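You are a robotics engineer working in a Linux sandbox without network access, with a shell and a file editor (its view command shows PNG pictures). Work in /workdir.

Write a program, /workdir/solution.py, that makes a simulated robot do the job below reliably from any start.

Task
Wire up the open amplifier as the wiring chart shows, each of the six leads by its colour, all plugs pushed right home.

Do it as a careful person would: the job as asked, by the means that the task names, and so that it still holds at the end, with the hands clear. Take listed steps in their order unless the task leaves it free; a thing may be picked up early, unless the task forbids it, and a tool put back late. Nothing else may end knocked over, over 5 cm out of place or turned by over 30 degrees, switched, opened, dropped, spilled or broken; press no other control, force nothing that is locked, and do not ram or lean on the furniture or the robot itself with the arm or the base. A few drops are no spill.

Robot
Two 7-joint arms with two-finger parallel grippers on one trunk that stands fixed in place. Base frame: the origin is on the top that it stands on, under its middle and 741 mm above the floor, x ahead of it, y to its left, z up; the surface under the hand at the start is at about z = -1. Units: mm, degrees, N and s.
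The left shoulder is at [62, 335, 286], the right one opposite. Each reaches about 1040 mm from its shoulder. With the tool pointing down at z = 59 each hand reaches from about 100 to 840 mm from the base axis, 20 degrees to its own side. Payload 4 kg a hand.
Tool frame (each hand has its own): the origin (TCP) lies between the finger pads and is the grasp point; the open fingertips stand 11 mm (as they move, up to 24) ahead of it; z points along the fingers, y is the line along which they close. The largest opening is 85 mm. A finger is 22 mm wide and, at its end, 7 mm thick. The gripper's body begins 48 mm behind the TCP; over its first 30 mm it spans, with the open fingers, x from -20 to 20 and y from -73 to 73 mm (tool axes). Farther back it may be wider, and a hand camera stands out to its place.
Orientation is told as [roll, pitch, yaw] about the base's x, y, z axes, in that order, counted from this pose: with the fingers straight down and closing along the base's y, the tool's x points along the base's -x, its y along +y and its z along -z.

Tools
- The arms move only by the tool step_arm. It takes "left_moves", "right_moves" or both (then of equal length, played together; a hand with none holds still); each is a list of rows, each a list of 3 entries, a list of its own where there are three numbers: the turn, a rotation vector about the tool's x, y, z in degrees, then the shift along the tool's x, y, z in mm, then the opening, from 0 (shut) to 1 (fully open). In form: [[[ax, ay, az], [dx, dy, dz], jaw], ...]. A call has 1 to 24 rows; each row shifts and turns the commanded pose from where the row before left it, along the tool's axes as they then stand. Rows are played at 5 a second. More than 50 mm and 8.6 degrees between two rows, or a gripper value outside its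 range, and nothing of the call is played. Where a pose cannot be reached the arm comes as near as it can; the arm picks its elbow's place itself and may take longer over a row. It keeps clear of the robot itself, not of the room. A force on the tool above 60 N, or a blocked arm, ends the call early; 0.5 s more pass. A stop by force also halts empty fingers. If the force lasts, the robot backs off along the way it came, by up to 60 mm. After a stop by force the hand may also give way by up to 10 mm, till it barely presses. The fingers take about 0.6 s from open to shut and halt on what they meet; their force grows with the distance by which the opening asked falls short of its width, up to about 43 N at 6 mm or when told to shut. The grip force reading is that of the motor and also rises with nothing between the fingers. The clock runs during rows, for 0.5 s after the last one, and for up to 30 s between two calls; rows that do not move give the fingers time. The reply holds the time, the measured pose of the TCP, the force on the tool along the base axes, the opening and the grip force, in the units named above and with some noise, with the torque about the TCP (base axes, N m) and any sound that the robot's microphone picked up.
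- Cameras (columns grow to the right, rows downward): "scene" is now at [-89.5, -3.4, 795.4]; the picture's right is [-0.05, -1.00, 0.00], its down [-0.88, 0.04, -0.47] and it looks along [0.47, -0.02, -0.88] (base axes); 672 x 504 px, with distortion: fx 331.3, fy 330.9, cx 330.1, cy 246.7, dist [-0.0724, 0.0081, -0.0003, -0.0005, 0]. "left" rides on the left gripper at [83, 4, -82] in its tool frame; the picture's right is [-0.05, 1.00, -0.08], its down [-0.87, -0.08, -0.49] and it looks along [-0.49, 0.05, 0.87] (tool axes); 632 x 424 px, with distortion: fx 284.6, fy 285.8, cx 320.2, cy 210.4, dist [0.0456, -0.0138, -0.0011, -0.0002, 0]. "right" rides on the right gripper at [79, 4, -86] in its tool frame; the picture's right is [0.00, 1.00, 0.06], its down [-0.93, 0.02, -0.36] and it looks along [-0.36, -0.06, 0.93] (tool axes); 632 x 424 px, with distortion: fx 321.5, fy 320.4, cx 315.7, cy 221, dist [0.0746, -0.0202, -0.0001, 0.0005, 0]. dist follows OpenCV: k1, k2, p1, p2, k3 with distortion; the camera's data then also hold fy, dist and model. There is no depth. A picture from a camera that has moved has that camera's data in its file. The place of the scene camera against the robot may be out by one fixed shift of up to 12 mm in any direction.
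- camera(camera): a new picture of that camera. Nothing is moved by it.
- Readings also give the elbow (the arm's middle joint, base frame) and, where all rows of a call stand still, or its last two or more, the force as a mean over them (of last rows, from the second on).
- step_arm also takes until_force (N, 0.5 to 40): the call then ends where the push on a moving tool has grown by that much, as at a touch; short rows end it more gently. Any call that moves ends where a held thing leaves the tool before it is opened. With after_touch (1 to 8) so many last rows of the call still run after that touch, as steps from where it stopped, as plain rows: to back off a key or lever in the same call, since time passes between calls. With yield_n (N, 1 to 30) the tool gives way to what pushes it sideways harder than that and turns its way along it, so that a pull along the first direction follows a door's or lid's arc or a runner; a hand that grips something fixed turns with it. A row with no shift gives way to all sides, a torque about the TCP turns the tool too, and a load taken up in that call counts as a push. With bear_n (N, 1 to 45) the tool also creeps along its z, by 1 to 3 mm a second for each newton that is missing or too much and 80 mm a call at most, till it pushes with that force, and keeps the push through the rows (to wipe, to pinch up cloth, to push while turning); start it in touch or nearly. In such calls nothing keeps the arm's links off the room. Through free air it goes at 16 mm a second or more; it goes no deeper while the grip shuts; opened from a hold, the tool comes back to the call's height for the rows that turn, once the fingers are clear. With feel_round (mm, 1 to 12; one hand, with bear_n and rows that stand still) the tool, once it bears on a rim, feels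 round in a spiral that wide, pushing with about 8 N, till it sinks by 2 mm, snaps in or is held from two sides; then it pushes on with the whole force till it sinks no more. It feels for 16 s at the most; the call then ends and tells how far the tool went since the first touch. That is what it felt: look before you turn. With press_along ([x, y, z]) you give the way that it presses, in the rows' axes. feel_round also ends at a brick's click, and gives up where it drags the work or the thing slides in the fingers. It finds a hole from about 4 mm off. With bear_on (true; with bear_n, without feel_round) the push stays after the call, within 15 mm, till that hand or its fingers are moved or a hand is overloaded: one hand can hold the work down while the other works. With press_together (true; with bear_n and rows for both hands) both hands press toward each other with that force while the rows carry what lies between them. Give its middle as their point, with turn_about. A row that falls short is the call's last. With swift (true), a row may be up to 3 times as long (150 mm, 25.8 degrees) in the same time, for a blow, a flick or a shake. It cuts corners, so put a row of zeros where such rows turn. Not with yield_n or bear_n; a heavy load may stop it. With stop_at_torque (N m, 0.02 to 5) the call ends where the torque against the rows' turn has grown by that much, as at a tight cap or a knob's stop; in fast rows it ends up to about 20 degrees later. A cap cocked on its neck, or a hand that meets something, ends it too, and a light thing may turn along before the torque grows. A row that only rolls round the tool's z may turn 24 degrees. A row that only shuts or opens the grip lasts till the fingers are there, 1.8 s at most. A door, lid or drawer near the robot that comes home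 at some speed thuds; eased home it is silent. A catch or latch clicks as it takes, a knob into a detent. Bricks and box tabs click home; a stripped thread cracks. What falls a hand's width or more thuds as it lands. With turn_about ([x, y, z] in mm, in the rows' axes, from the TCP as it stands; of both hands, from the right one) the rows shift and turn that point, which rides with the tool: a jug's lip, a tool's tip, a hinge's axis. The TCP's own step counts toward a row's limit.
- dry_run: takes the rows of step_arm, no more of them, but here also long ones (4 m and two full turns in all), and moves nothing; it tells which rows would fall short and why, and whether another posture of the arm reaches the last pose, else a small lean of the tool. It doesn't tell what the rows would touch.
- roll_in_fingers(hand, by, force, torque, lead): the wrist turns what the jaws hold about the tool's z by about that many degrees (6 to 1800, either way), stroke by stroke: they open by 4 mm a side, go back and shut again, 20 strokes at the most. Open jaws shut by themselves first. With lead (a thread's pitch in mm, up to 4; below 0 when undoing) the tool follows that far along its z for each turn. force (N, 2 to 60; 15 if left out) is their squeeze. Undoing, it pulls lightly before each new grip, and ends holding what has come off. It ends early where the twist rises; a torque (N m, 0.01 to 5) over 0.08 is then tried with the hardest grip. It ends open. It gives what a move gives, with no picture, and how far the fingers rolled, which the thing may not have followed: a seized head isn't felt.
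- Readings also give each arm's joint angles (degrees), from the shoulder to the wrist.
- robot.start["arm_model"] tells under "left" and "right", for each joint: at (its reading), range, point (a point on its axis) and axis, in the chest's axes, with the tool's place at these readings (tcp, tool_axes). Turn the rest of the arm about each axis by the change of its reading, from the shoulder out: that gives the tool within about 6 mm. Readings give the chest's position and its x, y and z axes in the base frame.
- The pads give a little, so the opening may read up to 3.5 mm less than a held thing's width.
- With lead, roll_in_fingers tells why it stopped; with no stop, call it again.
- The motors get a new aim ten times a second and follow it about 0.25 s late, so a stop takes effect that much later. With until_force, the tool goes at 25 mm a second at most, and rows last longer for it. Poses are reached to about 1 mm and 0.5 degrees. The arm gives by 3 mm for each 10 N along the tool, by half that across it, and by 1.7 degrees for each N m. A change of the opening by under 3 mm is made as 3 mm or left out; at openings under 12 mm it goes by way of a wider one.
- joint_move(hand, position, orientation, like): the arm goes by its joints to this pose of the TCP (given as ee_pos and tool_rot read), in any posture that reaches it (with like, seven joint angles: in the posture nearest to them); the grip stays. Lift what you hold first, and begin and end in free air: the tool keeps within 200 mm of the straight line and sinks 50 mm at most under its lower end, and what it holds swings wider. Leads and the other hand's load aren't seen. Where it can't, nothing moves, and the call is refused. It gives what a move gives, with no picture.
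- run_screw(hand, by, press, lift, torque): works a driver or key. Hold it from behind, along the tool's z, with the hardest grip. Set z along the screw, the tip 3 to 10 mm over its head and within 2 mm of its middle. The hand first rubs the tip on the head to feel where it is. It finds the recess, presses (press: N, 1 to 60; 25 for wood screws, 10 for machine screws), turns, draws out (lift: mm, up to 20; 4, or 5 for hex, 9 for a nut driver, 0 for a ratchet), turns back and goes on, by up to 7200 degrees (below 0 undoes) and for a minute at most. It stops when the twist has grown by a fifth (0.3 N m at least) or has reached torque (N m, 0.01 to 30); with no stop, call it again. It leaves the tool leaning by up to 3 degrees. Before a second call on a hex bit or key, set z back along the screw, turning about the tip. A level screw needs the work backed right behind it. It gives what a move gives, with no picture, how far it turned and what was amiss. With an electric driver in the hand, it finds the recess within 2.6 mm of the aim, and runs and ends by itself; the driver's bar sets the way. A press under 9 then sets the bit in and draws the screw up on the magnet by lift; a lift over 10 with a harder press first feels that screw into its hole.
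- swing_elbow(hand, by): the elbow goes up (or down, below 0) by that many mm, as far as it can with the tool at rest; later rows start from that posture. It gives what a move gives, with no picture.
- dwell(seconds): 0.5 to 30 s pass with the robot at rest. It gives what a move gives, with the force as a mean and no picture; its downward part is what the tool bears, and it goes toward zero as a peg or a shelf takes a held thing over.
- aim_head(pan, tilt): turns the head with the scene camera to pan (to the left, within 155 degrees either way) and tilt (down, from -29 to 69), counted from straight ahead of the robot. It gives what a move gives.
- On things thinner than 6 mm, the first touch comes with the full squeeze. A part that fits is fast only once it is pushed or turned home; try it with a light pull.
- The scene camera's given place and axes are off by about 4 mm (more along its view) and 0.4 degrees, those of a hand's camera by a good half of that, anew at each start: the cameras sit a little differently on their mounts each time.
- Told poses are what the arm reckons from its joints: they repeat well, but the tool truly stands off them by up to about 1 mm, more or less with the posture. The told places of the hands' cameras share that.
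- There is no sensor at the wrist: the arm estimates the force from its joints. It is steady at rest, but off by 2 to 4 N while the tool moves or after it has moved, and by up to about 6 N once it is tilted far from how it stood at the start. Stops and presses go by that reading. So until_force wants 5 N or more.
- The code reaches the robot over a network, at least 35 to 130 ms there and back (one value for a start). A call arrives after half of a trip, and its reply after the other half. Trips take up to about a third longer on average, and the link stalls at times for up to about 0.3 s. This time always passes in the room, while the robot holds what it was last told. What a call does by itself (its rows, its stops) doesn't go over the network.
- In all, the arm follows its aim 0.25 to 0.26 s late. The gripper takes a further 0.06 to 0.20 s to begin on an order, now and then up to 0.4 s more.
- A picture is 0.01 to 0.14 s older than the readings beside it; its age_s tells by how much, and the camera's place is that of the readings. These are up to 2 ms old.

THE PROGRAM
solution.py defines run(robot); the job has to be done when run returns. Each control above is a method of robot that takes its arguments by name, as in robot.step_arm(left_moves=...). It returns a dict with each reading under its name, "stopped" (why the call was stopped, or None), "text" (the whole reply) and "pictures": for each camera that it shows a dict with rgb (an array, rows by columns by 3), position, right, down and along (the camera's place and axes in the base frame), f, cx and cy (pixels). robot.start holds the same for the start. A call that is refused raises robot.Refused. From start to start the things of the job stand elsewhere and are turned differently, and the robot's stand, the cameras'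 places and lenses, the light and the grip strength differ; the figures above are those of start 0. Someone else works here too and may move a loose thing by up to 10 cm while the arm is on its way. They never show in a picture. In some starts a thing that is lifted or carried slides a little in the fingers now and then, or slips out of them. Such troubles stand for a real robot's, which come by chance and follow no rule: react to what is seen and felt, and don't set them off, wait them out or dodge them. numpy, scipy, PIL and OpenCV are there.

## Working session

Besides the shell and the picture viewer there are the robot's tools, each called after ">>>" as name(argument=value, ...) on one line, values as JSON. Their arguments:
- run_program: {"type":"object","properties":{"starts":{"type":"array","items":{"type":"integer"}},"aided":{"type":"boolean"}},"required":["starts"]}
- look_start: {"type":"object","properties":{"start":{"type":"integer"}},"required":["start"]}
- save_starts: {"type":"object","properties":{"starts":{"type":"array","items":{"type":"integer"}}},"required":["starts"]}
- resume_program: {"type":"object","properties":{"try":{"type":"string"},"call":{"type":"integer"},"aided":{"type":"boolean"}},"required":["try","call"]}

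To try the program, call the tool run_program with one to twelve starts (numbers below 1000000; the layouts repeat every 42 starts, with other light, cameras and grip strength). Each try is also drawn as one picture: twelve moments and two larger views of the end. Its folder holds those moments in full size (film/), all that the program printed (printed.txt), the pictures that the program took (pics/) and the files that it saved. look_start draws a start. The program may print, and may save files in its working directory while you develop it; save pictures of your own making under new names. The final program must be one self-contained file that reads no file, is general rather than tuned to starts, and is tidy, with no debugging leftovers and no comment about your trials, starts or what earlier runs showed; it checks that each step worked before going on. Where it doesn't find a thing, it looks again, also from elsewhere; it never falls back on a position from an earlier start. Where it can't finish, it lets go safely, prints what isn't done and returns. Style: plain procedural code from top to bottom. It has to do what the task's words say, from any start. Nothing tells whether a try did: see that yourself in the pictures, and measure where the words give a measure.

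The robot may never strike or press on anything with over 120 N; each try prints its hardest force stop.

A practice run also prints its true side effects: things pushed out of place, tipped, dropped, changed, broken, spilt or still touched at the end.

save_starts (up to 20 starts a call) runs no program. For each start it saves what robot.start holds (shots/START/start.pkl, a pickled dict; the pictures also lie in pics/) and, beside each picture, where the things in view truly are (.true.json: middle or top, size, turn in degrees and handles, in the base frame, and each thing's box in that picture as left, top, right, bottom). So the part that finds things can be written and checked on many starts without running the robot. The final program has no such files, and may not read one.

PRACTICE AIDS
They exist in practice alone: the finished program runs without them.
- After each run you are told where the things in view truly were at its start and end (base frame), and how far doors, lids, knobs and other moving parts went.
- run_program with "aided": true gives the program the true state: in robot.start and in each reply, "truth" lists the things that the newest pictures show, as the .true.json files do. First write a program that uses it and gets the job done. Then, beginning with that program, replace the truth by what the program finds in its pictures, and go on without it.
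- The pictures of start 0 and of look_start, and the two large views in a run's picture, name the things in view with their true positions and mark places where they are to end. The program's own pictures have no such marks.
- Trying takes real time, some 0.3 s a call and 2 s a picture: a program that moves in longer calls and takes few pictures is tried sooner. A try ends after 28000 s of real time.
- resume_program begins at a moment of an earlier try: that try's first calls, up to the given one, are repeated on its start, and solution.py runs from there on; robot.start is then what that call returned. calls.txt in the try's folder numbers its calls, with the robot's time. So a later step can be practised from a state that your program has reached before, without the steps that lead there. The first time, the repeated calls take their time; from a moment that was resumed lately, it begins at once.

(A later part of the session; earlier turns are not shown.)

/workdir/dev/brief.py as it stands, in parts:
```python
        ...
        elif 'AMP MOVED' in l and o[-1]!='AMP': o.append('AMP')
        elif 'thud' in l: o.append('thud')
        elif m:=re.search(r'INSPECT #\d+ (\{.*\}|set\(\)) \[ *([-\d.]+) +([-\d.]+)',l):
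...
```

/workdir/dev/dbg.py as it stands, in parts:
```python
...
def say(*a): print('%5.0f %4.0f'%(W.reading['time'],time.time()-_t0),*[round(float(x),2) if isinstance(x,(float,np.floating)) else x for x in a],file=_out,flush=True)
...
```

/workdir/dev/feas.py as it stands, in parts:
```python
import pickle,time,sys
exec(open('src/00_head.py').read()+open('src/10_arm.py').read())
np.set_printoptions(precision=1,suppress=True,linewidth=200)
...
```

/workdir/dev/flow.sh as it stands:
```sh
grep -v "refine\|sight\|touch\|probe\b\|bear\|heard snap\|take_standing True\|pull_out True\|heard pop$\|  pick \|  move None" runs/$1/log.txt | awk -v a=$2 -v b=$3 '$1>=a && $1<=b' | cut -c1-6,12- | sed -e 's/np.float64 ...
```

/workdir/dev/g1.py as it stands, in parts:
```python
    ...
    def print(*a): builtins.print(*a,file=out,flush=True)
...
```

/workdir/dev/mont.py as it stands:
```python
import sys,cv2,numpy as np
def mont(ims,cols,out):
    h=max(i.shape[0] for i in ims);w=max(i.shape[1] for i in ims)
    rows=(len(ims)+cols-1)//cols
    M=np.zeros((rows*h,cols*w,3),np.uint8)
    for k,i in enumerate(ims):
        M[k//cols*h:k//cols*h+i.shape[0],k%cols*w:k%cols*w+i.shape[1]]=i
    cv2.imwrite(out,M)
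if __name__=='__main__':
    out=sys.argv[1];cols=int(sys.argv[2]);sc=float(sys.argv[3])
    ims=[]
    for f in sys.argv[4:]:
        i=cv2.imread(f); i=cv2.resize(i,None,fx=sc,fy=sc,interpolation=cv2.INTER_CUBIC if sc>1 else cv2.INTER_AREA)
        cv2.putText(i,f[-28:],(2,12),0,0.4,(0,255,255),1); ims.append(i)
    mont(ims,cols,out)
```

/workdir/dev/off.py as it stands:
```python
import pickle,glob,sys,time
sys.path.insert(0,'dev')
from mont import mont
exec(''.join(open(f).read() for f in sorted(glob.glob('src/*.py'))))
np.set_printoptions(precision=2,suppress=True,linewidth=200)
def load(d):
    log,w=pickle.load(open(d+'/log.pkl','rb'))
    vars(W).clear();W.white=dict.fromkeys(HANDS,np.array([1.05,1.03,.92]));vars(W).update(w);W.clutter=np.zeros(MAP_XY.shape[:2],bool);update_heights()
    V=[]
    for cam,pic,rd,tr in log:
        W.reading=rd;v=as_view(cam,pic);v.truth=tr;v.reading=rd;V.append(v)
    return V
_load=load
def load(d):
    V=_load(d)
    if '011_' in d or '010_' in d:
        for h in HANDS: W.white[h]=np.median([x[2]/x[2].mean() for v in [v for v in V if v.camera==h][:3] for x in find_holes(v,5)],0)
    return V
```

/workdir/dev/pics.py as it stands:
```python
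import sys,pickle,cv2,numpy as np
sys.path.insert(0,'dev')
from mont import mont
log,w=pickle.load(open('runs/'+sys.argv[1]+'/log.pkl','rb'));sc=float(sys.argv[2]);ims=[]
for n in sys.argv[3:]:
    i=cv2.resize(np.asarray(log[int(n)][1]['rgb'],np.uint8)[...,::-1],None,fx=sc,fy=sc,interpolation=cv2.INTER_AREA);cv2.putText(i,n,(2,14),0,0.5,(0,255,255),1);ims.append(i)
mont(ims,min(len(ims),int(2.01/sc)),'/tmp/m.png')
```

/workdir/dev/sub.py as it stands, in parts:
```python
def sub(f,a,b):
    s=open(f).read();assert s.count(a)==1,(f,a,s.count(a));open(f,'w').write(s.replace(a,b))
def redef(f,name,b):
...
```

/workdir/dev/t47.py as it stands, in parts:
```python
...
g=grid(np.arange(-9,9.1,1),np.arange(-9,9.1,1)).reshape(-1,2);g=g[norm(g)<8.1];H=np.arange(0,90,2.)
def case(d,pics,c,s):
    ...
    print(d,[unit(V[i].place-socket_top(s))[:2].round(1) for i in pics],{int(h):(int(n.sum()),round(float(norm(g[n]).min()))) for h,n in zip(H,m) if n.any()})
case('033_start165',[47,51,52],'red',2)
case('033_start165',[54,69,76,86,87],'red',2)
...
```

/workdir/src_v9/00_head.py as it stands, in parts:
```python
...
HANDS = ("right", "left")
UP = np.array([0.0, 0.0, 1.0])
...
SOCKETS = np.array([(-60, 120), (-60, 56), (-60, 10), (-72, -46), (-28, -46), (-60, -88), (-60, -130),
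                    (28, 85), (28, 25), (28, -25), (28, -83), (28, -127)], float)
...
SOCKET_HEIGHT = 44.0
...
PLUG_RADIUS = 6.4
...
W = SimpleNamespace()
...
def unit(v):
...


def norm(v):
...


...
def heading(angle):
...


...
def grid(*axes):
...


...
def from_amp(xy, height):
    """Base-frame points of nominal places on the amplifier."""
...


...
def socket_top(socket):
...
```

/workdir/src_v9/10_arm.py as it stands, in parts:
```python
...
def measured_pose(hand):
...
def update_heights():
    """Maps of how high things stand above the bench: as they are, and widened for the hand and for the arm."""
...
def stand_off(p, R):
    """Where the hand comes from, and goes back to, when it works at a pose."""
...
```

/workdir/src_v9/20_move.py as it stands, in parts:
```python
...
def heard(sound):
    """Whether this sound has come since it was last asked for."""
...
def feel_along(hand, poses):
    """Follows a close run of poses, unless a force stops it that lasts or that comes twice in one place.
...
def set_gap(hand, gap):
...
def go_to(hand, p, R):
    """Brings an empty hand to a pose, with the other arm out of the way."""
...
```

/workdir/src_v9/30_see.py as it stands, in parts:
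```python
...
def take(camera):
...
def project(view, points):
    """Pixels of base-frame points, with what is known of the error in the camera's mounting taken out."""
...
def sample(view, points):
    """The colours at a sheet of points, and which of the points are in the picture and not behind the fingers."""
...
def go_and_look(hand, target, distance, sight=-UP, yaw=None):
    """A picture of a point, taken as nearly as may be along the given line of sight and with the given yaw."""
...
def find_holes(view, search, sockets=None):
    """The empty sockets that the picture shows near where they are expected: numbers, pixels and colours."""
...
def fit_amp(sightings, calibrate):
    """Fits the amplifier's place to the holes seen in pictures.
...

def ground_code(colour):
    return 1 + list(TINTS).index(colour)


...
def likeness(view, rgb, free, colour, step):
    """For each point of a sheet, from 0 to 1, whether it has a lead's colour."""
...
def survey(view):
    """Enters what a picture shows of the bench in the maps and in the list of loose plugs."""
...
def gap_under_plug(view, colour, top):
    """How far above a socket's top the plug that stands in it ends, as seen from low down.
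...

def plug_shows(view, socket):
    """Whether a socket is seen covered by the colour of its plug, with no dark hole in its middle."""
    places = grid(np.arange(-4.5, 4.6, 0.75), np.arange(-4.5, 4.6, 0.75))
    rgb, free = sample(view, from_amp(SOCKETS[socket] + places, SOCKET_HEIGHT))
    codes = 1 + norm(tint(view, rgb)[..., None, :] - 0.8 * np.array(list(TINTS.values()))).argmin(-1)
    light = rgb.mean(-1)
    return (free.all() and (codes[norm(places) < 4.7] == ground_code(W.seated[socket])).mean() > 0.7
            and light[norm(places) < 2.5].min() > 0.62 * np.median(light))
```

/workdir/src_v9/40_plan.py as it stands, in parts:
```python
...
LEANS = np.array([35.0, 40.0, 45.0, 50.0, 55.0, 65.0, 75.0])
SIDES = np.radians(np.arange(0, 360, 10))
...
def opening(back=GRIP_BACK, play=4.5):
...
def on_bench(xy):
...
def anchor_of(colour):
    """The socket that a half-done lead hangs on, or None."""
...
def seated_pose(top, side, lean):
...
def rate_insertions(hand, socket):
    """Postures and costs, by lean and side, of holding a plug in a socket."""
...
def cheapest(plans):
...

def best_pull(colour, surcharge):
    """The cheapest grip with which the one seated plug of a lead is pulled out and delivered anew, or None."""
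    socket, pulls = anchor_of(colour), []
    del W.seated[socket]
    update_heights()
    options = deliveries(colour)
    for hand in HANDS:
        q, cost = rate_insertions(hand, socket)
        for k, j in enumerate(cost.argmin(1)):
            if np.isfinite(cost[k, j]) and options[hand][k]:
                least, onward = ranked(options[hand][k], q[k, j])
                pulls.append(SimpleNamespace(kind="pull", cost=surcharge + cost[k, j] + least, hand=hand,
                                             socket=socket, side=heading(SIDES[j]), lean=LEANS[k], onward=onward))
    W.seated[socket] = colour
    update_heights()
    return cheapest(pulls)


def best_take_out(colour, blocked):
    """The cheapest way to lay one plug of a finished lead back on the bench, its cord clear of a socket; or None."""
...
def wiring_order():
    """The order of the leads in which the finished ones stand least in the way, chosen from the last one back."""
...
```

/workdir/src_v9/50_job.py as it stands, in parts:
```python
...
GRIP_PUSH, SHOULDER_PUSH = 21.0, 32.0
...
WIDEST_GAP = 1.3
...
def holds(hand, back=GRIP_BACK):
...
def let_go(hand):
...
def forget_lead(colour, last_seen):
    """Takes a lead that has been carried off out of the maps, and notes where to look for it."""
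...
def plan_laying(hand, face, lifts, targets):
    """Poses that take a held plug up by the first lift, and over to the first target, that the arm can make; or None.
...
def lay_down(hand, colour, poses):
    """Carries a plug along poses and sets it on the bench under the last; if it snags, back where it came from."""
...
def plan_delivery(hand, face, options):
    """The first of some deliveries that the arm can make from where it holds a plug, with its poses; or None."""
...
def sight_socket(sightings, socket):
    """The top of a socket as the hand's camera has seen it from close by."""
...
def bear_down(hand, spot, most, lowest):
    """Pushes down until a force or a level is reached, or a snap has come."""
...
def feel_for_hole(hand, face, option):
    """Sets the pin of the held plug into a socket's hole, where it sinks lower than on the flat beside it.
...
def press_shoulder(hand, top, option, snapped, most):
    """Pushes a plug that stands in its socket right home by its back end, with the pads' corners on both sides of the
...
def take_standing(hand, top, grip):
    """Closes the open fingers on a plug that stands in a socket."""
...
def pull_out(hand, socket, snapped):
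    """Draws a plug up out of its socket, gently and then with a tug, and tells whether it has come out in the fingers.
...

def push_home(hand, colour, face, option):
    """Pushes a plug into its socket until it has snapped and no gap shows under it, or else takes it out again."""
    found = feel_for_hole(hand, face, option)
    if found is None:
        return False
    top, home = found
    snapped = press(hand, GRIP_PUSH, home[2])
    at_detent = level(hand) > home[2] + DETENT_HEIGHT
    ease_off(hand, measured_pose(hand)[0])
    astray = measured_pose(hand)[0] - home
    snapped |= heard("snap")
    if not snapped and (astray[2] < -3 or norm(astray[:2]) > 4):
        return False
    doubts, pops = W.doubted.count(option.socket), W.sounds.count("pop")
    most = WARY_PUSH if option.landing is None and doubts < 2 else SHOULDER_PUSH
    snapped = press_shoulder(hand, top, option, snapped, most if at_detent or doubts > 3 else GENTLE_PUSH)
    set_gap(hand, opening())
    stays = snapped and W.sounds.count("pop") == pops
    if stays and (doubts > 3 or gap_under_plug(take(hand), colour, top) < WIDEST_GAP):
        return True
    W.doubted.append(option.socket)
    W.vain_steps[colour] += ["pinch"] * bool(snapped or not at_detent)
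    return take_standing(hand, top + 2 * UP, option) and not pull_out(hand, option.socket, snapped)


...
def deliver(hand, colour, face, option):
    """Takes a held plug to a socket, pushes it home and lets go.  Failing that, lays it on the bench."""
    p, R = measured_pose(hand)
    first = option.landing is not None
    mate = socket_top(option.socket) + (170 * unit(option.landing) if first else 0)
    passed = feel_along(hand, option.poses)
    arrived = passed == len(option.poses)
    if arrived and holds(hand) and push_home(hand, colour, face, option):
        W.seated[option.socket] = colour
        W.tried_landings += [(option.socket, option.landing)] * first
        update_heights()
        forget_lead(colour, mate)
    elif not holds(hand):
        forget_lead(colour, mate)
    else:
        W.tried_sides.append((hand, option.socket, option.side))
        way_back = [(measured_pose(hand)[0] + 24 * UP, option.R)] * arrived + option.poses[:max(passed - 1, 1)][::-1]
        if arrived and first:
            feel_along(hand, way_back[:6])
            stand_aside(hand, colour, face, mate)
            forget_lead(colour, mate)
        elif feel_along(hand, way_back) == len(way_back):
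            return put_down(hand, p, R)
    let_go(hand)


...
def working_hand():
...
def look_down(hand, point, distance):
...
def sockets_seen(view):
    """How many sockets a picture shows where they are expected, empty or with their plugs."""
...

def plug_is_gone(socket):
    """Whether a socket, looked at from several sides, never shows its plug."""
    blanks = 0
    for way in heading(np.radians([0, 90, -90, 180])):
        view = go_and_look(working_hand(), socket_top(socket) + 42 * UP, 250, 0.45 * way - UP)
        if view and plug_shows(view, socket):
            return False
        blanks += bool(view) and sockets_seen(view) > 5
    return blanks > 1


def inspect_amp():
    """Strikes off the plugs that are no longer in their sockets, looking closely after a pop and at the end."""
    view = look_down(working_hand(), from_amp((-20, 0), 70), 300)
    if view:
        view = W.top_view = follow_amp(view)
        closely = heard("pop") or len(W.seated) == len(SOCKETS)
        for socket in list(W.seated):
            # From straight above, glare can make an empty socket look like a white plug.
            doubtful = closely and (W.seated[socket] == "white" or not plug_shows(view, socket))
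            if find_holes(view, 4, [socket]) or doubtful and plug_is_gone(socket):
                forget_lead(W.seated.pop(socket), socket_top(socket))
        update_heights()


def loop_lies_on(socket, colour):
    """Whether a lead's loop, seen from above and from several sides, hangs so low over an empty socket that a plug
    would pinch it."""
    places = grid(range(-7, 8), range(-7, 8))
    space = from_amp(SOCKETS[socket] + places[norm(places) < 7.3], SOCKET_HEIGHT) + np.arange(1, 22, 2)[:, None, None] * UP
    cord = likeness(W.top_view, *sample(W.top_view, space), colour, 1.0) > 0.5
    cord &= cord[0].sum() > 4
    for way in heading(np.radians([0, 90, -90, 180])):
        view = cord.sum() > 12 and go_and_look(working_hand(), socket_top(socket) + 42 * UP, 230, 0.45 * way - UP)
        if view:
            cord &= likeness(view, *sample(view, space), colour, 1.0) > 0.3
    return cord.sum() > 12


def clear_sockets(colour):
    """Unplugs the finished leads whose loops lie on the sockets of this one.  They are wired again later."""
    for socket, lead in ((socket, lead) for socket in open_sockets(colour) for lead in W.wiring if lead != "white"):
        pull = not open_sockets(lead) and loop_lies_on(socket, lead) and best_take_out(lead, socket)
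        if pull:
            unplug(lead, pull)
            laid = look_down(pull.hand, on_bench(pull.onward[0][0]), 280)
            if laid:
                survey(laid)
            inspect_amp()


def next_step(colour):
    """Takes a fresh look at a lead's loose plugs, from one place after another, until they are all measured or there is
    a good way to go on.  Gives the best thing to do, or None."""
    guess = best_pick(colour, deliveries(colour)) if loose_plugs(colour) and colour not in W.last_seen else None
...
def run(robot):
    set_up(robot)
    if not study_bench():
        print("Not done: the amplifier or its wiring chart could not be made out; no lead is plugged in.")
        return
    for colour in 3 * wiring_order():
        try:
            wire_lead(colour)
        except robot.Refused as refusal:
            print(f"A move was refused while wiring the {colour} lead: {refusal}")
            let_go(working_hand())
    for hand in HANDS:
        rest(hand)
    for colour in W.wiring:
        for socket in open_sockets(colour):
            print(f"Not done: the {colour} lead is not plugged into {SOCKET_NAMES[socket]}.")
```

```bash
cd /workdir && grep -h "passed its limit" runs/0[23]*/log.txt | grep -o "at [0-9]* N" | sort | uniq -c | tr '\n' ' '; echo; awk '$1>=2130 && $1<=2830' runs/035_start207/log.txt | grep -v "probe\|sight\|refine\|touch" | sed 's/np.float64//g; s/array//g; s/\.0\b//g; s/  */ /g' | cut -c1-190; python dev/pics.py 035_start207 0.66 148 150 151 153 155 186 188 191 196
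```

```text
      3 at 60 N       2 at 62 N       1 at 66 N       1 at 72 N 
 2152 3899 heard snap
 2153 3899 bear 21 True [-1.1 -0.3 0.2] 9.9 ([395, -11, 48], 1) | -0.7,5.2,7,1 -1.2,4.4,8,1 -1.1,3.9,10,1 -1,3,12,1 -1.1,1.5,13,1 -1.1,0.2,13,1!
 2175 3977 finish True True | -1.1,0.2,2,1 -10.1,20.2,8,3 -9.5,19.5,11,2 -9.6,19,15,2 -9.6,18.9,20,2 -9.2,18.7,24,1 -8.9,18.3,29,1 -8.9,18.2,34,0 -8.7,18.3,8,0 -8.8,18.5,1,1
 2176 3981 GAP #147 0.2 ([395, -11, 47], 1) 10.07
 2203 4011 LOOP? 6 blue True #149-152
 2203 4012 TAKEOUT blue 6 ('right', 10, (40), (4.106862743987505), ([ 225.7, -128.2, 22. ]))
 2219 4031 take_standing True 12
 2219 4042 heard pop
 2221 4042 pull_out True 12
 2221 4065 felt [[0.7, 1.5, -5.5]]
 2228 4081 SNAG ['unplug', 'lay_down'] 9 33 [ 0.4 4.6 -5.6] [365.6 -50.9 125.8] stopped in row 2 (right hand): the force on the tool changed by as much as was asked; the commanded pose now l
 2228 4103 AMP MOVED [-1. -7. 0.] step_arm ['run', 'wire_lead', 'clear_sockets', 'unplug', 'lay_down', 'follow'] call 1187
 2239 4137 heard thud
 2255 4149 GONE? 1 False #157
 2258 4152 GONE? 0 False #158
 2258 4152 INSPECT #158 set() [-3.7 -7.4]
 2263 4156 LOOP? 11 red False #159-159
 2263 4159 pick ('left', '[ 490. -262. 2.] h0 t0 s1.74', 'lean 55 gap 20 cost 5.3 onward 4.4 sock 6')
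 2287 4181 pick ('left', '[ 488. -263. 2.] h-2 t0 s1.78', 'lean 55 gap 20 cost 5.3 onward 4.4 sock 6')
 2287 4181 find purple pick #161 ['[ 460. -176. 2.] h54 t0 s1.80', '[ 488. -263. 2.] h-2 t0 s1.78'] []
 2313 4200 take_up [ 2.4 0. 33.2] back 19.3 gap 12 30 tip z 0.61 None call 1220
 2313 4202 route sock 6 side -30 way (-168, 224) [ 50. 63. -0. 57. -11. 94. -17.] 4.5 rank 1/25
 2368 4326 heard snap
 2369 4326 bear 21 True [-0.4 0. -0.7] 13.1 None | -0,5.8,5,None -0.6,3.8,5,None -0.3,3.2,8,None -0.4,2.8,10,None -0.4,0.7,10,None -0.4,-0.7,10,None!
 2387 4385 finish True True | -0.5,-0.8,2,None -11.7,18.6,5,None -11.7,18.4,10,None -11.7,18.1,14,None -11.4,18.1,18,None -10.7,18.2,21,None -10.7,18.2,25,None -10.9,18.2,29,None -10.8,18.1,
 2388 4390 GAP #165 -0 None None
 2403 4404 LOOP? 11 red False #167-167
 2418 4417 pick ('right', '[137. -58. 2.] h166 t0 s1.80', 'lean 35 gap 20 cost 3.5 onward 0.8 sock 11')
 2418 4417 find purple pick #169 ['[137. -58. 2.] h166 t0 s1.80'] []
 2436 4432 take_up [ 8.7 -0. 31. ] back 19.3 gap 12 29.8 tip z 0.84 None call 1284
 2436 4432 route sock 11 side -80 way False [ 0. 51. -0. 119. -74. 57. -11.] 0.8 rank 0/5
 2464 4519 heard snap
 2464 4519 bear 21 True [-1.1 0.1 0.8] 5.1 None | -0.7,6.5,4,None -0.9,5.1,6,None -1,4.6,8,None -1.1,4.5,10,None -1.1,0.8,9,None!
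 2482 4585 finish True True | -1,0.8,0,None -9.3,19.9,8,None -9.2,19.9,13,None -9.2,19.9,17,None -9.2,19.9,21,None -9.1,19.9,25,None -9.1,19.9,29,None -9.1,19.9,34,None -9.2,19.8,9,None -9.2
 2483 4589 GAP #173 0.8 None None
 2507 4608 LOOP? 10 red False #175-177
 2507 4608 no view right [398.9 -27.3 2.1]
 2507 4608 no view left [398.9 -27.3 2.1]
 2516 4616 pick None
 2516 4617 move None
 2516 4620 PULL ('right', 5, (55), (41.45016741672417))
 2516 4620 find blue pull #179 ['[ 365. -110. 9.] h46 t49 s1.74'] [([365, -110, 11], 39), ([308, -27, 47], 0)]
 2527 4644 take_standing True 12
 2527 4645 route sock 5 side -19 way (180, 196) [ 29. 47. -0. 97. -29. 64. -29.] 20.7 rank 0/11
 2527 4657 heard pop
 2530 4657 pull_out True 12
 2588 4905 bear 21 False [-2.7 -0.6 1.9] 20.1 ([308, -27, 49], 0) | -2.6,6.2,5,1 -2.7,5.5,7,0 -2.7,5.2,10,0 -2.5,4.5,13,0 -2.7,2.8,15,0 -2.8,2.5,17,0 -2.7,1.9,21,0
 2614 5012 bear 19 False [-10.4 -0.5 20.4] 17.7 ([307, -27, 48], 6) | -2.8,1.9,0,1 -9.1,26.2,4,1 -8.5,25.2,4,1 -8.9,23.3,4,1 -8.6,21.8,5,2 -8.6,20.9,9,2 -8.7,20.9,13,2 -8.6,20.9,15,2 -8.6,20
 2615 5015 finish False False | -10.4,20.3,0,6
 2620 5034 take_standing True 12
 2622 5046 pull_out True 12
 2636 5084 STAND ASIDE [ 175.3 -108.4 40. ]
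 2648 5100 GONE? 1 False #184
 2650 5102 GONE? 0 False #185
 2663 5114 LOOP? 10 red True #186-189
 2663 5115 TAKEOUT red 10 ('right', 9, (35), (15.724646249376747), ([197.4, 8.6, 22.5]))
 2674 5136 take_standing True 12
 2674 5144 heard pop
 2676 5144 pull_out True 12
 2712 5231 GONE? 1 False #193
 2713 5233 GONE? 0 False #194
 2730 5247 REFUSED joint_move it found no way there; nothing moved
 2739 5258 pick ('left', '[137. 22. 4.] h141 t-11 s1.80', 'lean 40 gap 20 cost 28.6 onward 24.3 sock 10')
 2739 5263 move ('right', '[137. 22. 4.] h141 t-11 s1.80', 'back 12 lean 25 flip 1 cost 32.4', ([182.1, 256. , 22.9]))
 2739 5263 find blue pick #197 ['[137. 22. 4.] h141 t-11 s1.80', '[ 178. -119. 6.] h179 t-21 s1.40'] [([135, 22, 4], 101), ([175, -116, 12], 36)]
 2772 5294 AMP MOVED [-8. -6. 0.] joint_move ['go_to', 'travel', 'swing_to', 'swing_to'] call 1473
 2778 5304 AMP MOVED [-26. -19. 0.] step_arm ['close_on', 'come_down', 'follow'] call 1475
 2782 5315 closed 20.95 21.6 [ 1. -3.9 24.9]
 2790 5331 take_up FAILED back 19.3 gap 22 0.1 tip z 119.62 ([175, -116, 12], 36) call 1481
 2797 5338 INSPECT #200 set() [-56.3 -14.9]
 2797 5342 pick None
 2823 5366 pick ('left', '[ 176. -117. 9.] h-134 t54 s1.35', 'lean 50 gap 20 cost 25.4 onward 19.4 sock 10')
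 2823 5366 find blue pick #204 ['[136. 22. 4.] h141 t-11 s1.80', '[ 176. -117. 9.] h-134 t54 s1.35'] [([135, 22, 4], 101), ([175, -116, 12], 36)]
```

View /tmp/m.png

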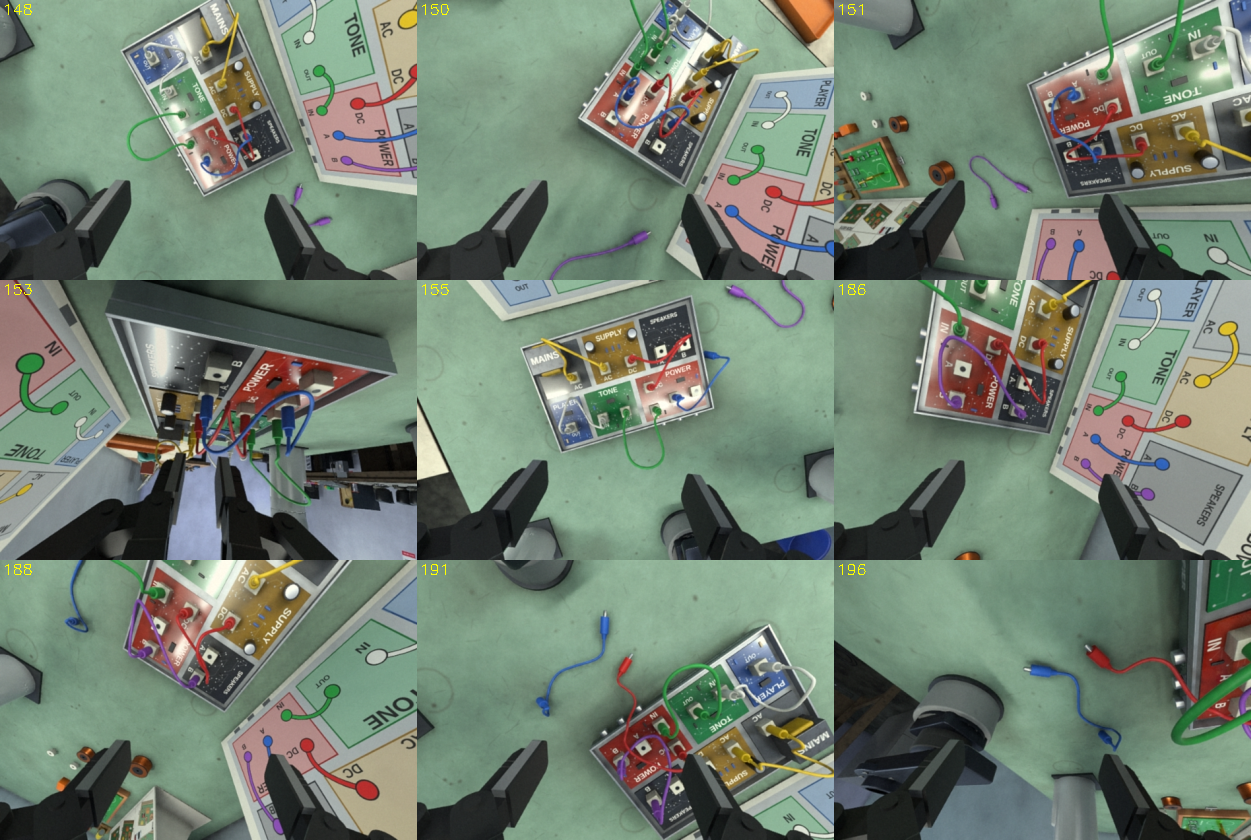

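```bash
cd /workdir && python - <<'EOF' | cut -c1-500
src=open('dev/t47.py').read().split("case('033")[0].replace('>0.5','>0.3');exec(src)
import re
def case2(d,pics,c,s,mid,yaw):
    V=load('runs/'+d);W.amp_middle=np.array(mid);W.amp_yaw=np.radians(yaw);W.seated={}
    for se in(16,5): fit_amp([(V[pics[0]],find_holes(V[pics[0]],se))],False)
    pts=from_amp(SOCKETS[s]+g,SOCKET_HEIGHT)+H[:,None,None]*UP
    m=np.min([likeness(V[i],*sample(V[i],pts),c,.5) for i in pics],0)>0.3
    print(d,W.amp_middle,{int(h):(int(n.sum()),round(float(norm(g[n]).min()))) for h,n in zip(H,m) if n.any()})
case2('035_start207',[148,149,150,151,152],'blue',6,(364,62),4.6)
case2('035_start207',[183,186,187,188,189],'red',10,(360,55),4.6)
EOF
awk '$1>=990 && $1<=1500' runs/035_start207/log.txt | grep -v "sight\|refine" | sed 's/np.float64//g; s/array//g; s/\.0\b//g; s/  */ /g' | cut -c1-330
```

```text
 998 1873 pick ('left', '[280. 448. 2.] h165 t0 s1.70', 'lean 55 gap 20 cost 10.6 onward 8.9 sock 0')
 998 1873 find white pick #70 ['[280. 448. 2.] h165 t0 s1.70', '[285. 289. 2.] h-68 t0 s1.69'] [([286, 287, 2], 90), ([350, 336, 2], 90)]
 1013 1884 closed 0 0 [ 0. -0.2 -0.2]
 1020 1889 take_up FAILED back 19.3 gap 20.9 0.2 tip z 102.75 ([350, 336, 2], 90) call 551
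 1024 1896 pick ('left', '[280. 448. 2.] h165 t0 s1.70', 'lean 45 gap 20 cost 12.9 onward 9.1 sock 0')
 1035 1910 pick ('left', '[351. 339. 2.] h-102 t0 s1.64', 'lean 55 gap 20 cost 11.3 onward 8.9 sock 0')
 1035 1910 find white pick #74 ['[285. 289. 2.] h-68 t0 s1.69', '[351. 339. 2.] h-102 t0 s1.64'] [([286, 287, 2], 90), ([350, 336, 2], 90)]
 1059 1927 take_up [ 2.3 0. 34. ] back 19.3 gap 11.6 29.6 tip z 1.08 ([350, 336, 2], 90) call 566
 1059 1927 route sock 0 side 10 way (119, 224) [ 16. 44. 0. 106. -17. 63. -15.] 8.9 rank 0/30
 1097 2010 touch 16 [-0.2 5.2 12.2] 9.2 ([301, 163, 58], 3)
 1100 2017 probe [ 0.3 0.2 12.3] 11.1 ([301, 168, 58], 4)
 1103 2025 probe [ 3.2 0.2 12. ] 9.4 ([304, 169, 58], 5)
 1106 2032 probe [-3.4 -0.3 10. ] 5.4 ([297, 168, 55], 5)
 1113 2047 bear 21 False [-2.7 0.2 3.7] 25.3 ([298, 168, 49], 4) | -2.9,9.3,5,5 -2.7,8.3,7,4 -2.9,6.3,7,4 -2.9,5.6,10,4 -2.8,5.1,13,4 -2.9,4.6,18,4 -2.6,3.9,19,4 -2.7,3.7,23,4
 1122 2066 touch 14 [-12.7 0.2 22. ] 6.9 ([298, 168, 49], 4)
 1125 2078 heard snap
 1126 2078 bear 32 True [-11.4 0.3 16.9] 18.3 ([299, 168, 45], 2) | -2.5,3.8,-1,4 -12.6,21.9,9,4 -11.8,21.2,14,3 -11.8,20.7,19,3 -11.4,16.9,15,2!
 1129 2088 finish False True | -11.4,16.8,20,2 -11.5,16.9,25,2 -11.3,16.8,33,1 -11.3,16.8,2,1
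 1131 2093 GAP #78 0 ([299, 168, 45], 1) 7.59
 1131 2093 PUSH 0 True left probes 3 shoulder 1 lean 55 tip 1.08 err (([ 2. , 0.3, 13. ]), 4, 1) call 613
 1158 2116 pick ('left', '[212. 289. 2.] h89 t0 s1.54', 'lean 50 gap 20 cost 9.2 onward 4.2 sock 1')
 1158 2116 find white pick #82 ['[212. 289. 2.] h89 t0 s1.54'] [([212, 292, 2], 90), ([299, 168, 45], 1)]
 1173 2138 take_up [ 4.2 0. 33.8] back 19.3 gap 11.6 29.9 tip z 1.01 ([210, 298, 4], 101) call 636
 1173 2138 route sock 1 side -149 way False [ 80. 40. 0. 128. 58. 45. 16.] 4.2 rank 0/11
 1192 2204 touch 16 [ 0.3 5. 18.1] 3.3 ([301, 110, 57], 14)
 1195 2218 probe [-0.9 0.9 17.8] 5.4 ([304, 107, 57], 16)
 1198 2232 probe [ 2.2 0.2 17.3] 6.8 ([301, 105, 57], 17)
 1200 2242 STOP step_arm stopped in row 1 (left hand): the held thing left the tool; the commanded pose is now the measured one
 1200 2242 PUSH 1 False left probes 2 shoulder 0 lean 50 tip 1.01 err (([ 8.8, 2.8, 10. ]), 16, 40) call 656
 1212 2267 no view left [304.1 110.1 2.1]
 1212 2267 no view right [304.1 110.1 2.1]
 1212 2267 no view left [304.1 110.1 2.1]
 1212 2267 no view right [304.1 110.1 2.1]
 1241 2289 pick None
 1241 2289 move None
 1241 2292 PULL ('right', 0, (55), (23.90145862655857))
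 1241 2292 find white pull #89 [] [([313, 109, 47], 40), ([299, 168, 45], 0)]
 1262 2325 take_standing True 12
 1262 2326 route sock 0 side -149 way (72, 224) [ 80. 41. 0. 114. 88. 26. 48.] 7.7 rank 0/23
 1262 2332 STOP step_arm stopped in row 3 (right hand): the held thing left the tool; the commanded pose is now the measured one
 1264 2342 heard pop
 1266 2342 pull_out True 11.6
 1304 2448 touch 16 [-0.2 5.2 20.9] 2.6 ([296, 173, 58], 2)
 1307 2458 probe [-0.6 0.5 18.2] 4.4 ([299, 169, 55], 2)
 1315 2487 bear 21 False [-1.1 1.5 12.1] 22.3 ([299, 169, 49], 4) | 2.3,17.3,11,17 1.9,17.2,16,18 -0.5,17.4,5,2 -0.6,16.7,6,2 -0.9,14.7,6,3 -0.7,14.2,8,2 -0.6,13.7,10,2 -0.9,13,13,3 -1.1,12.7,15,3 -1.1,12.4,17,4 -1.1,12.3,20,4 -1.1,12.1,22,4
 1328 2522 touch 14 [-8.1 1.9 25.9] 1 ([298, 169, 49], 3)
 1335 2552 heard snap
 1339 2563 bear 32 True [-7.4 0.5 18.2] 10.4 ([298, 168, 45], 2) | 0.7,12.1,6,2 1.3,12.2,2,1 0.3,12.2,0,1 -0.2,12.3,0,2 -0.2,12.3,1,2 -8.5,24.7,5,2 -8.6,23.4,5,3 -8.6,23.4,9,3 -8.8,23.3,13,3 -8.8,23.3,17,3 -8.8,22.7,21,4 -8.9,22.7,24,4 -8.8,22.6,29,4 -9,22.6,32,3 -7.7,18.1,6,2! -7.6,18.1,9,2! -7.5,18.1,9,2! -7.4,18.2,11,2! -7.4,
 1345 2582 finish False True | -7.4,18.3,15,2 -7.4,18.3,19,2 -7.5,18.2,25,2 -7.5,18.1,28,2 -7.5,17.9,32,2 -7.1,17.8,11,2 -6.8,17.8,2,2
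 1346 2586 GAP #93 2.6 ([298, 168, 45], 2) 7.07
 1350 2594 take_standing True 12.5
 1350 2604 heard pop
 1352 2604 pull_out False 3.2
 1352 2604 PUSH 0 True right probes 1 shoulder 1 lean 55 tip 1.01 err (([10. , 4.6, -2. ]), 2, 19) call 743
 1363 2615 INSPECT #94 {0} [0. 0.]
 1363 2615 no view right [299.1 169.6 2.1]
 1363 2615 no view left [299.1 169.6 2.1]
 1363 2615 no view right [299.1 169.6 2.1]
 1363 2615 no view left [299.1 169.6 2.1]
 1385 2636 pick None
 1385 2637 move None
 1385 2637 DRAG ('right', ([297.3, 232.7, -2.4]), ([-65. , 112.6, 0. ]), 21, (23))
 1400 2652 pick None
 1400 2653 move None
 1400 2654 DRAG ('right', ([298.5, 233.5, -2.4]), ([-65. , 112.6, 0. ]), 21, (23))
 1400 2654 find white drag #99 ['[336. 225. 4.] h-12 t-8 s1.54'] [([340, 223, 4], 101), ([315, 197, 34], 99)]
 1428 2675 closed 0 2.4 [ 0. -0.3 0.1]
 1440 2699 dragged [([276, 349, 2], 90), ([322, 307, 2], 90)] call 778
 1455 2715 pick None
 1455 2716 move ('left', '[274. 350. 2.] h-1 t0 s1.45', 'back 12 lean -20 flip 1 cost 19.3', ([363.1, 378.5, 22.7]))
 1455 2716 find white move #102 ['[274. 350. 2.] h-1 t0 s1.45'] [([276, 349, 2], 90), ([322, 307, 2], 90)]
 1488 2739 take_up [13.9 0. 17.2] back 12.5 gap 12 29.2 tip z 1.05 ([276, 349, 2], 90) call 795Traceback (most recent call last):
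  File "<stdin>", line 9, in <module>
  File "<stdin>", line 5, in case2
  File "<string>", line 754, in fit_amp
    return func(*args, **kwargs)
    vector_fun = VectorFunction(
        fun_wrapped,
    ...<6 lines>...
        workers=workers
    )
    self._update_fun()
    ~~~~~~~~~~~~~~~~^^
    self.f = self.fun_wrapped(xp_copy(self.x))
             ~~~~~~~~~~~~~~~~^^^^^^^^^^^^^^^^^
    return np.atleast_1d(self.fun(x))
                         ~~~~~~~~^^^
    return self.f(x, *self.args, **self.kwargs)
           ~~~~~~^^^^^^^^^^^^^^^^^^^^^^^^^^^^^^
  File "<string>", line 754, in <lambda>
  File "<string>", line 752, in misses
  File "<string>", line 736, in hole_misses
ValueError: operands could not be broadcast together with shapes (0,2) (0,) 
```

```bash
cd /workdir && python - <<'EOF' | cut -c1-500
src=open('dev/t47.py').read().split("case('033")[0];exec(src)
def case2(d,pics,c,s,mid,yaw):
    V=load('runs/'+d);W.amp_middle=np.array(mid);W.amp_yaw=np.radians(yaw);W.seated={}
    pts=from_amp(SOCKETS[s]+g,SOCKET_HEIGHT)+H[:,None,None]*UP
    m=np.min([likeness(V[i],*sample(V[i],pts),c,.5) for i in pics],0)>0.3
    print(d,W.amp_middle,{int(h):(int(n.sum()),round(float(norm(g[n]).min()))) for h,n in zip(H,m) if n.any()})
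import re
m=re.search(r'study True \[ *([-\d.]+) +([-\d.]+) *\] ([-\d.]+)',open('runs/035_start207/log.txt').read());c=np.array([float(m[1]),float(m[2])])
case2('035_start207',[148,149,150,151,152],'blue',6,c,float(m[3]))
EOF
cat dev/zoom.py; grep -h "GAP" runs/03[45]_*/log.txt | awk '{print $5}' | sort -n | uniq -c | tr '\n' ' '; python dev/zoom.py 035_start207:0:78:93 2>&1 | tail -1
```

```text
035_start207 [364.3  62.6] {0: (7, 7), 2: (15, 6), 4: (12, 6), 6: (4, 7)}
exec(open('dev/off.py').read())
ims=[]
for spec in sys.argv[1:]:
    d,s,*ns=spec.split(':');V=load('runs/'+d);top=socket_top(int(s))
    for n in ns:
        v=V[int(n)];c=project(v,top+8*UP);k=300/(v.focal[0]*62/norm(v.place-top))
        im=cv2.warpAffine(v.rgb,np.array([[k,0,150-k*c[0]],[0,k,150-k*c[1]]]),(300,300),flags=cv2.INTER_CUBIC)
        im=np.clip(im*1.15,0,255).astype(np.uint8)[...,::-1]
        if v.axes[1,2]>0: im=im[::-1,::-1]
        im=im.copy();t=min([(norm(np.array(x['centre'])-top),x['centre'][2]) for x in v.truth or [] if 'plug' in x['name']],default=(0,0))
        cv2.putText(im,'%s:%s z%d'%(d[9:],n,t[1]),(2,14),0,0.5,(0,255,255),1);ims.append(im)
mont(ims,min(len(ims),5),'/tmp/m.png')
    107 -0.0      40 0.0      18 0.2       6 0.4       5 0.6       4 0.8       1 1.0       1 2.6       1 5.0 
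```

```bash
cd /workdir; grep -H "GAP.* 5.0 " runs/03[45]_*/log.txt; cat > dev/gz.py <<'EOF'
exec(open('dev/off.py').read())
ims=[]
for spec in sys.argv[1:]:
    d,*ns=spec.split(':');V=load('runs/'+d)
    for n,top,col in W.gaps:
        if str(n) not in ns and col not in ns: continue
        v=V[n];c=project(v,top+8*UP);k=260/(v.focal[0]*52/norm(v.place-top))
        im=cv2.warpAffine(v.rgb,np.array([[k,0,130-k*c[0]],[0,k,130-k*c[1]]]),(260,260),flags=cv2.INTER_CUBIC)
        im=np.clip(im*1.15,0,255).astype(np.uint8)[...,::-1].copy()
        f=project(v,top+PLUG_RADIUS*W.scale*unit((v.place-top)*[1,1,0]));cv2.circle(im,tuple(np.rint(130+k*(f-c)).astype(int).tolist()),2,(255,0,255),-1)
        if v.axes[1,2]>0: im=im[::-1,::-1].copy()
        cv2.putText(im,'%s:%s %.1f'%(d[9:],n,gap_under_plug(v,col,top)),(2,14),0,0.5,(0,255,255),1);ims.append(im)
mont(ims,min(len(ims),5),'/tmp/m.png')
EOF
N=$(grep -h "GAP.* 5.0 " runs/035_start207/log.txt | grep -o "#[0-9]*" | tr -d '#'); python dev/gz.py 035_start207:white:$N
```

```text
runs/035_start207/log.txt: 1885 3413     GAP #125 5.0 ([314.0, -22.0, 47.0], 1) 9.7
```

View /tmp/m.png

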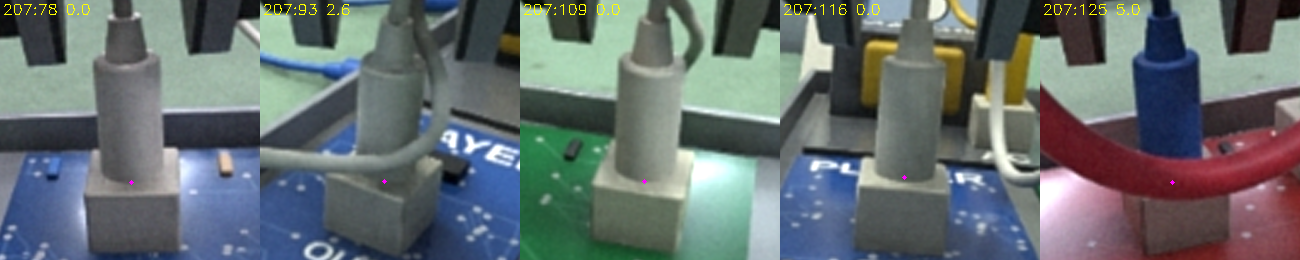

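```bash
cd /workdir && cat > /tmp/e.py <<'EOF'
exec(open('dev/sub.py').read())
A,M,P,J,S='src/10_arm.py','src/20_move.py','src/40_plan.py','src/50_job.py','src/30_see.py'
sub(S,'''def plug_shows(view, socket):
    """Whether a socket is seen covered by the colour of its plug, with no dark hole in its middle."""
''','''def plug_shows(view, socket):
    """Whether a socket is seen covered by the colour of its plug, with no dark hole in its middle."""
    colour = next(colour for colour in W.wiring if socket in W.wiring[colour])
''')
sub(S,"ground_code(W.seated[socket])","ground_code(colour)")
sub(J,'''def push_home(hand, colour, face, option):''','''def gap_shows(hand, colour, top):
    """Whether a gap shows under a plug from each of three heights, as a cord that passes in front of it would not."""
    p, R = measured_pose(hand)
    for next_rise in (12, 24, 0):
        if gap_under_plug(take(hand), colour, top) < WIDEST_GAP:
            return False
        feel_along(hand, [(p + next_rise * UP, R)])
    return True


def push_home(hand, colour, face, option):''')
sub(J,"(doubts > 3 or gap_under_plug(take(hand), colour, top) < WIDEST_GAP)","(doubts > 3 or not gap_shows(hand, colour, top))")
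sub(J,"""    return take_standing(hand, top + 2 * UP, option) and not pull_out(hand, option.socket, snapped)
""","""    is_out = take_standing(hand, top + 2 * UP, option) and pull_out(hand, option.socket, stays)
    return stays and not is_out and W.sounds.count("pop") == pops
""")
sub(J,'''        forget_lead(colour, mate)
    elif not holds(hand):
        forget_lead(colour, mate)
    else:
        W.tried_sides.append((hand, option.socket, option.side))
''','''        forget_lead(colour, mate)
        return let_go(hand)
    W.tried_sides.append((hand, option.socket, option.side))
    if not holds(hand):
        forget_lead(colour, mate)
    else:
''')
redef(J,'unplug','''
def come_up_to(grip):
    """Brings the open hand near to a plug that stands in a socket.  Gives the socket's top as seen from there, or None."""
    W.tried_sides.append((grip.hand, grip.socket, grip.side))
    p, R = seated_pose(socket_top(grip.socket), grip.side, grip.lean)
    set_gap(grip.hand, opening())
    if not go_to(grip.hand, stand_off(p, R), R):
        return None
    view = take(grip.hand)
    return sight_socket([(view, find_holes(view, 7))], grip.socket)


def unplug(colour, pull):
    """Pulls out a plug and lays it on the bench.  If its mate is loose, it is delivered anew instead, which lays that
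    one out afresh."""
    hand, socket, top = pull.hand, pull.socket, come_up_to(pull)
    if top is None:
        return
    pops = W.sounds.count("pop")
    del W.seated[socket]
    update_heights()
    if take_standing(hand, top, pull):
        p, R = measured_pose(hand)
        face = (top - p) @ R * [1, 0, 1]
        if anchor_of(colour) is None:
            option = plan_delivery(hand, face, pull.onward)
            if option and pull_out(hand, socket, True):
                return deliver(hand, colour, face, option)
        else:
            poses = plan_laying(hand, face, [((70, 0.1),)], pull.onward)
            if poses and pull_out(hand, socket, True):
                return lay_down(hand, colour, poses)
    if W.sounds.count("pop") == pops:
        W.seated[socket] = colour
        update_heights()
    let_go(hand)


def press_stray_plug(colour, socket):
    """Pushes home a plug that has been left standing loosely in its socket."""
    grip = best_grip(socket)
    top = grip and come_up_to(grip)
    if top is not None:
        heard("snap")
        if press_shoulder(grip.hand, top, grip, False, SHOULDER_PUSH):
            W.seated[socket] = colour
            update_heights()
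            forget_lead(colour, W.last_seen.get(colour, top))
        let_go(grip.hand)
''')
sub(P,'''def best_pull(colour, surcharge):''','''def best_grip(socket):
    """The cheapest way to get at a plug that stands in a socket, or None."""
    grips = []
    for hand in HANDS:
        cost = rate_insertions(hand, socket)[1]
        k, j = np.unravel_index(cost.argmin(), cost.shape)
        grips.append(SimpleNamespace(cost=cost[k, j], hand=hand, socket=socket, side=heading(SIDES[j]), lean=LEANS[k]))
    return cheapest(grips)


def best_pull(colour, surcharge):''')
redef(J,'plug_is_gone','''
def views_around(socket):
    """Pictures of a socket from one side after another, each taken when it is asked for."""
    return filter(None, (go_and_look(working_hand(), socket_top(socket) + 42 * UP, 250, 0.45 * way - UP)
                         for way in heading(np.radians([0, 90, -90, 180]))))


def plug_is_gone(socket):
    """Whether a socket, looked at from several sides, never shows its plug."""
    blanks = 0
    for view in views_around(socket):
        if plug_shows(view, socket):
            return False
        blanks += sockets_seen(view) > 5
    return blanks > 1


def plug_is_left(socket):
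    """Whether a socket that should be empty shows a plug, and never its hole."""
    if find_holes(W.top_view, 4, [socket]):
        return False
    shown = 0
    for view in views_around(socket):
        if find_holes(view, 4, [socket]):
            return False
        shown += plug_shows(view, socket)
    return shown > 1
''')
redef(J,'loop_lies_on','''
def loop_lies_on(socket, colour):
    """Whether a lead's loop, seen from above and from several sides, lies on an empty socket where a plug would pinch it.
    After a push there has failed, one that hangs close by counts too."""
    radius, height = (7.3, 22) if socket in W.doubted else (5.1, 10)
    places = grid(range(-7, 8), range(-7, 8))
    top = from_amp(SOCKETS[socket] + places[norm(places) < radius], SOCKET_HEIGHT)
    space = top + np.arange(1, height, 2)[:, None, None] * UP
    cord = likeness(W.top_view, *sample(W.top_view, space), colour, 1.0) > 0.5
    if cord[0].sum() < 5:
        return False
    for view in views_around(socket):
        cord &= likeness(view, *sample(view, space), colour, 1.0) > 0.3
        if cord.sum() < 12:
            return False
    return True
''')
redef(J,'clear_sockets','''
def clear_sockets(colour):
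    """Unplugs the finished leads whose loops lie on the sockets of this one.  They are wired again after it."""
    for socket, lead in ((socket, lead) for socket in open_sockets(colour) for lead in W.wiring if lead != "white"):
        in_the_way = lead not in W.taken_out and not open_sockets(lead) and loop_lies_on(socket, lead)
        pull = in_the_way and best_take_out(lead, socket)
        if pull:
            W.taken_out.append(lead)
            W.to_wire.insert(0, lead)
            unplug(lead, pull)
            laid = look_down(pull.hand, on_bench(pull.onward[0][0]), 280)
            if laid:
                survey(laid)
            take_stock(lead)
''')
sub(J,'''def loop_lies_on(''','''def take_stock(colour):
    """Inspects the amplifier after work on a lead, and finishes off a plug that has stayed behind in a socket."""
    inspect_amp()
    for socket in set(open_sockets(colour)) & {socket for _, socket, _ in W.tried_sides}:
        if plug_is_left(socket):
            press_stray_plug(colour, socket)
            inspect_amp()


def loop_lies_on(''')
sub(J,'''            inspect_amp()
            clear_sockets(colour)''','''            take_stock(colour)
            clear_sockets(colour)''')
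sub(J,'''    for colour in 3 * wiring_order():
''','''    W.to_wire, W.taken_out = 3 * wiring_order(), []
    while W.to_wire:
        colour = W.to_wire.pop(0)
''')
EOF
python /tmp/e.py; cat >> dev/dbg.py <<'EOF'
_pl=plug_is_left
def plug_is_left(s):
    n=len(_log);r=_pl(s)
    if len(_log)>n: say('  LEFT?',s,r,'#%d-%d'%(n,len(_log)-1))
    return r
_psp=press_stray_plug
def press_stray_plug(c,s):
    _truth.update(face=np.array([8.,0,32]),c=c,sh=0,k=0,first=None);_psp(c,s);_truth.pop('face');say('  STRAY',s,s in W.seated)
EOF
python - <<'EOF'
exec(open('/workdir/dev/sub.py').read())
sub('/workdir/dev/brief.py',"        elif 'thud' in l","        elif 'STRAY' in l: o.append('STRAY'+l.split()[3]+l.split()[4][0])\n        elif 'thud' in l")
EOF
awk 'length>123{print FILENAME": "FNR": "length}' src/*.py; cat dev/fault.py; sed -n '/^def deliver/,/^def plug_in/p' src/50_job.py
```

```text
_ph2=push_home;_done=set()
def push_home(hand,c,face,o):
    r=_ph2(hand,c,face,o)
    if r and o.landing is None and c not in _done:
        _done.add(c);set_gap(hand,opening())
        if take_standing(hand,_truth['top'],o) and pull_out(hand): shift(hand,22*o.R[:,1]);say('FAULT',o.socket)
    return r
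_fh=find_holes
def find_holes(v,s,so=None): return [] if so is not None else _fh(v,s)
def wiring_order(): return ['red','white']
def deliver(hand, colour, face, option):
    """Takes a held plug to a socket, pushes it home and lets go.  Failing that, lays it on the bench."""
    p, R = measured_pose(hand)
    first = option.landing is not None
    mate = socket_top(option.socket) + (170 * unit(option.landing) if first else 0)
    passed = feel_along(hand, option.poses)
    arrived = passed == len(option.poses)
    if arrived and holds(hand) and push_home(hand, colour, face, option):
        W.seated[option.socket] = colour
        W.tried_landings += [(option.socket, option.landing)] * first
        update_heights()
        forget_lead(colour, mate)
        return let_go(hand)
    W.tried_sides.append((hand, option.socket, option.side))
    if not holds(hand):
        forget_lead(colour, mate)
    else:
        way_back = [(measured_pose(hand)[0] + 24 * UP, option.R)] * arrived + option.poses[:max(passed - 1, 1)][::-1]
        if arrived and first:
            feel_along(hand, way_back[:6])
            stand_aside(hand, colour, face, mate)
            forget_lead(colour, mate)
        elif feel_along(hand, way_back) == len(way_back):
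            return put_down(hand, p, R)
    let_go(hand)


def plug_in(pick):
```

```bash
cd /workdir && python - <<'EOF'
exec(open('dev/sub.py').read())
sub('src/50_job.py','''    for socket in set(open_sockets(colour)) & {socket for _, socket, _ in W.tried_sides}:
        if plug_is_left(socket):''','''    for socket in 2 * W.wiring[colour]:
        if socket not in W.seated and any(where == socket for _, where, _ in W.tried_sides) and plug_is_left(socket):''')
EOF
cat > dev/fault.py <<'EOF'

_ph2=push_home;_done=set()
def push_home(hand,c,face,o):
    if (c,o.landing is None) in(('red',False),('white',True)) and c not in _done:
        _done.add(c);_truth.update(face=face,first=None,k=0,sh=0)
        f=feel_for_hole(hand,face,o)
        if f: bear_down(hand,measured_pose(hand)[0],7,f[1][2]+4.5)
        set_gap(hand,opening());say('FAULT',o.socket);_truth.pop('face');return False
    return _ph2(hand,c,face,o)
_ll2=loop_lies_on
def loop_lies_on(s,c): return (s,c)==(2,'red') or _ll2(s,c)
_gu=gap_under_plug
def gap_under_plug(v,c,t):
    _truth['g']=_truth.get('g',0)+(c=='green')
    return _gu(v,c,t)+3*(c=='green' and _truth['g'] in(1,3,4,5))
def wiring_order(): return ['red','green','white']
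EOF
rm -rf src_v10; cp -r src src_v10; cat src/*.py dev/dbg.py dev/fault.py > solution.py; python -m py_compile solution.py
```

```text
(no output)
```

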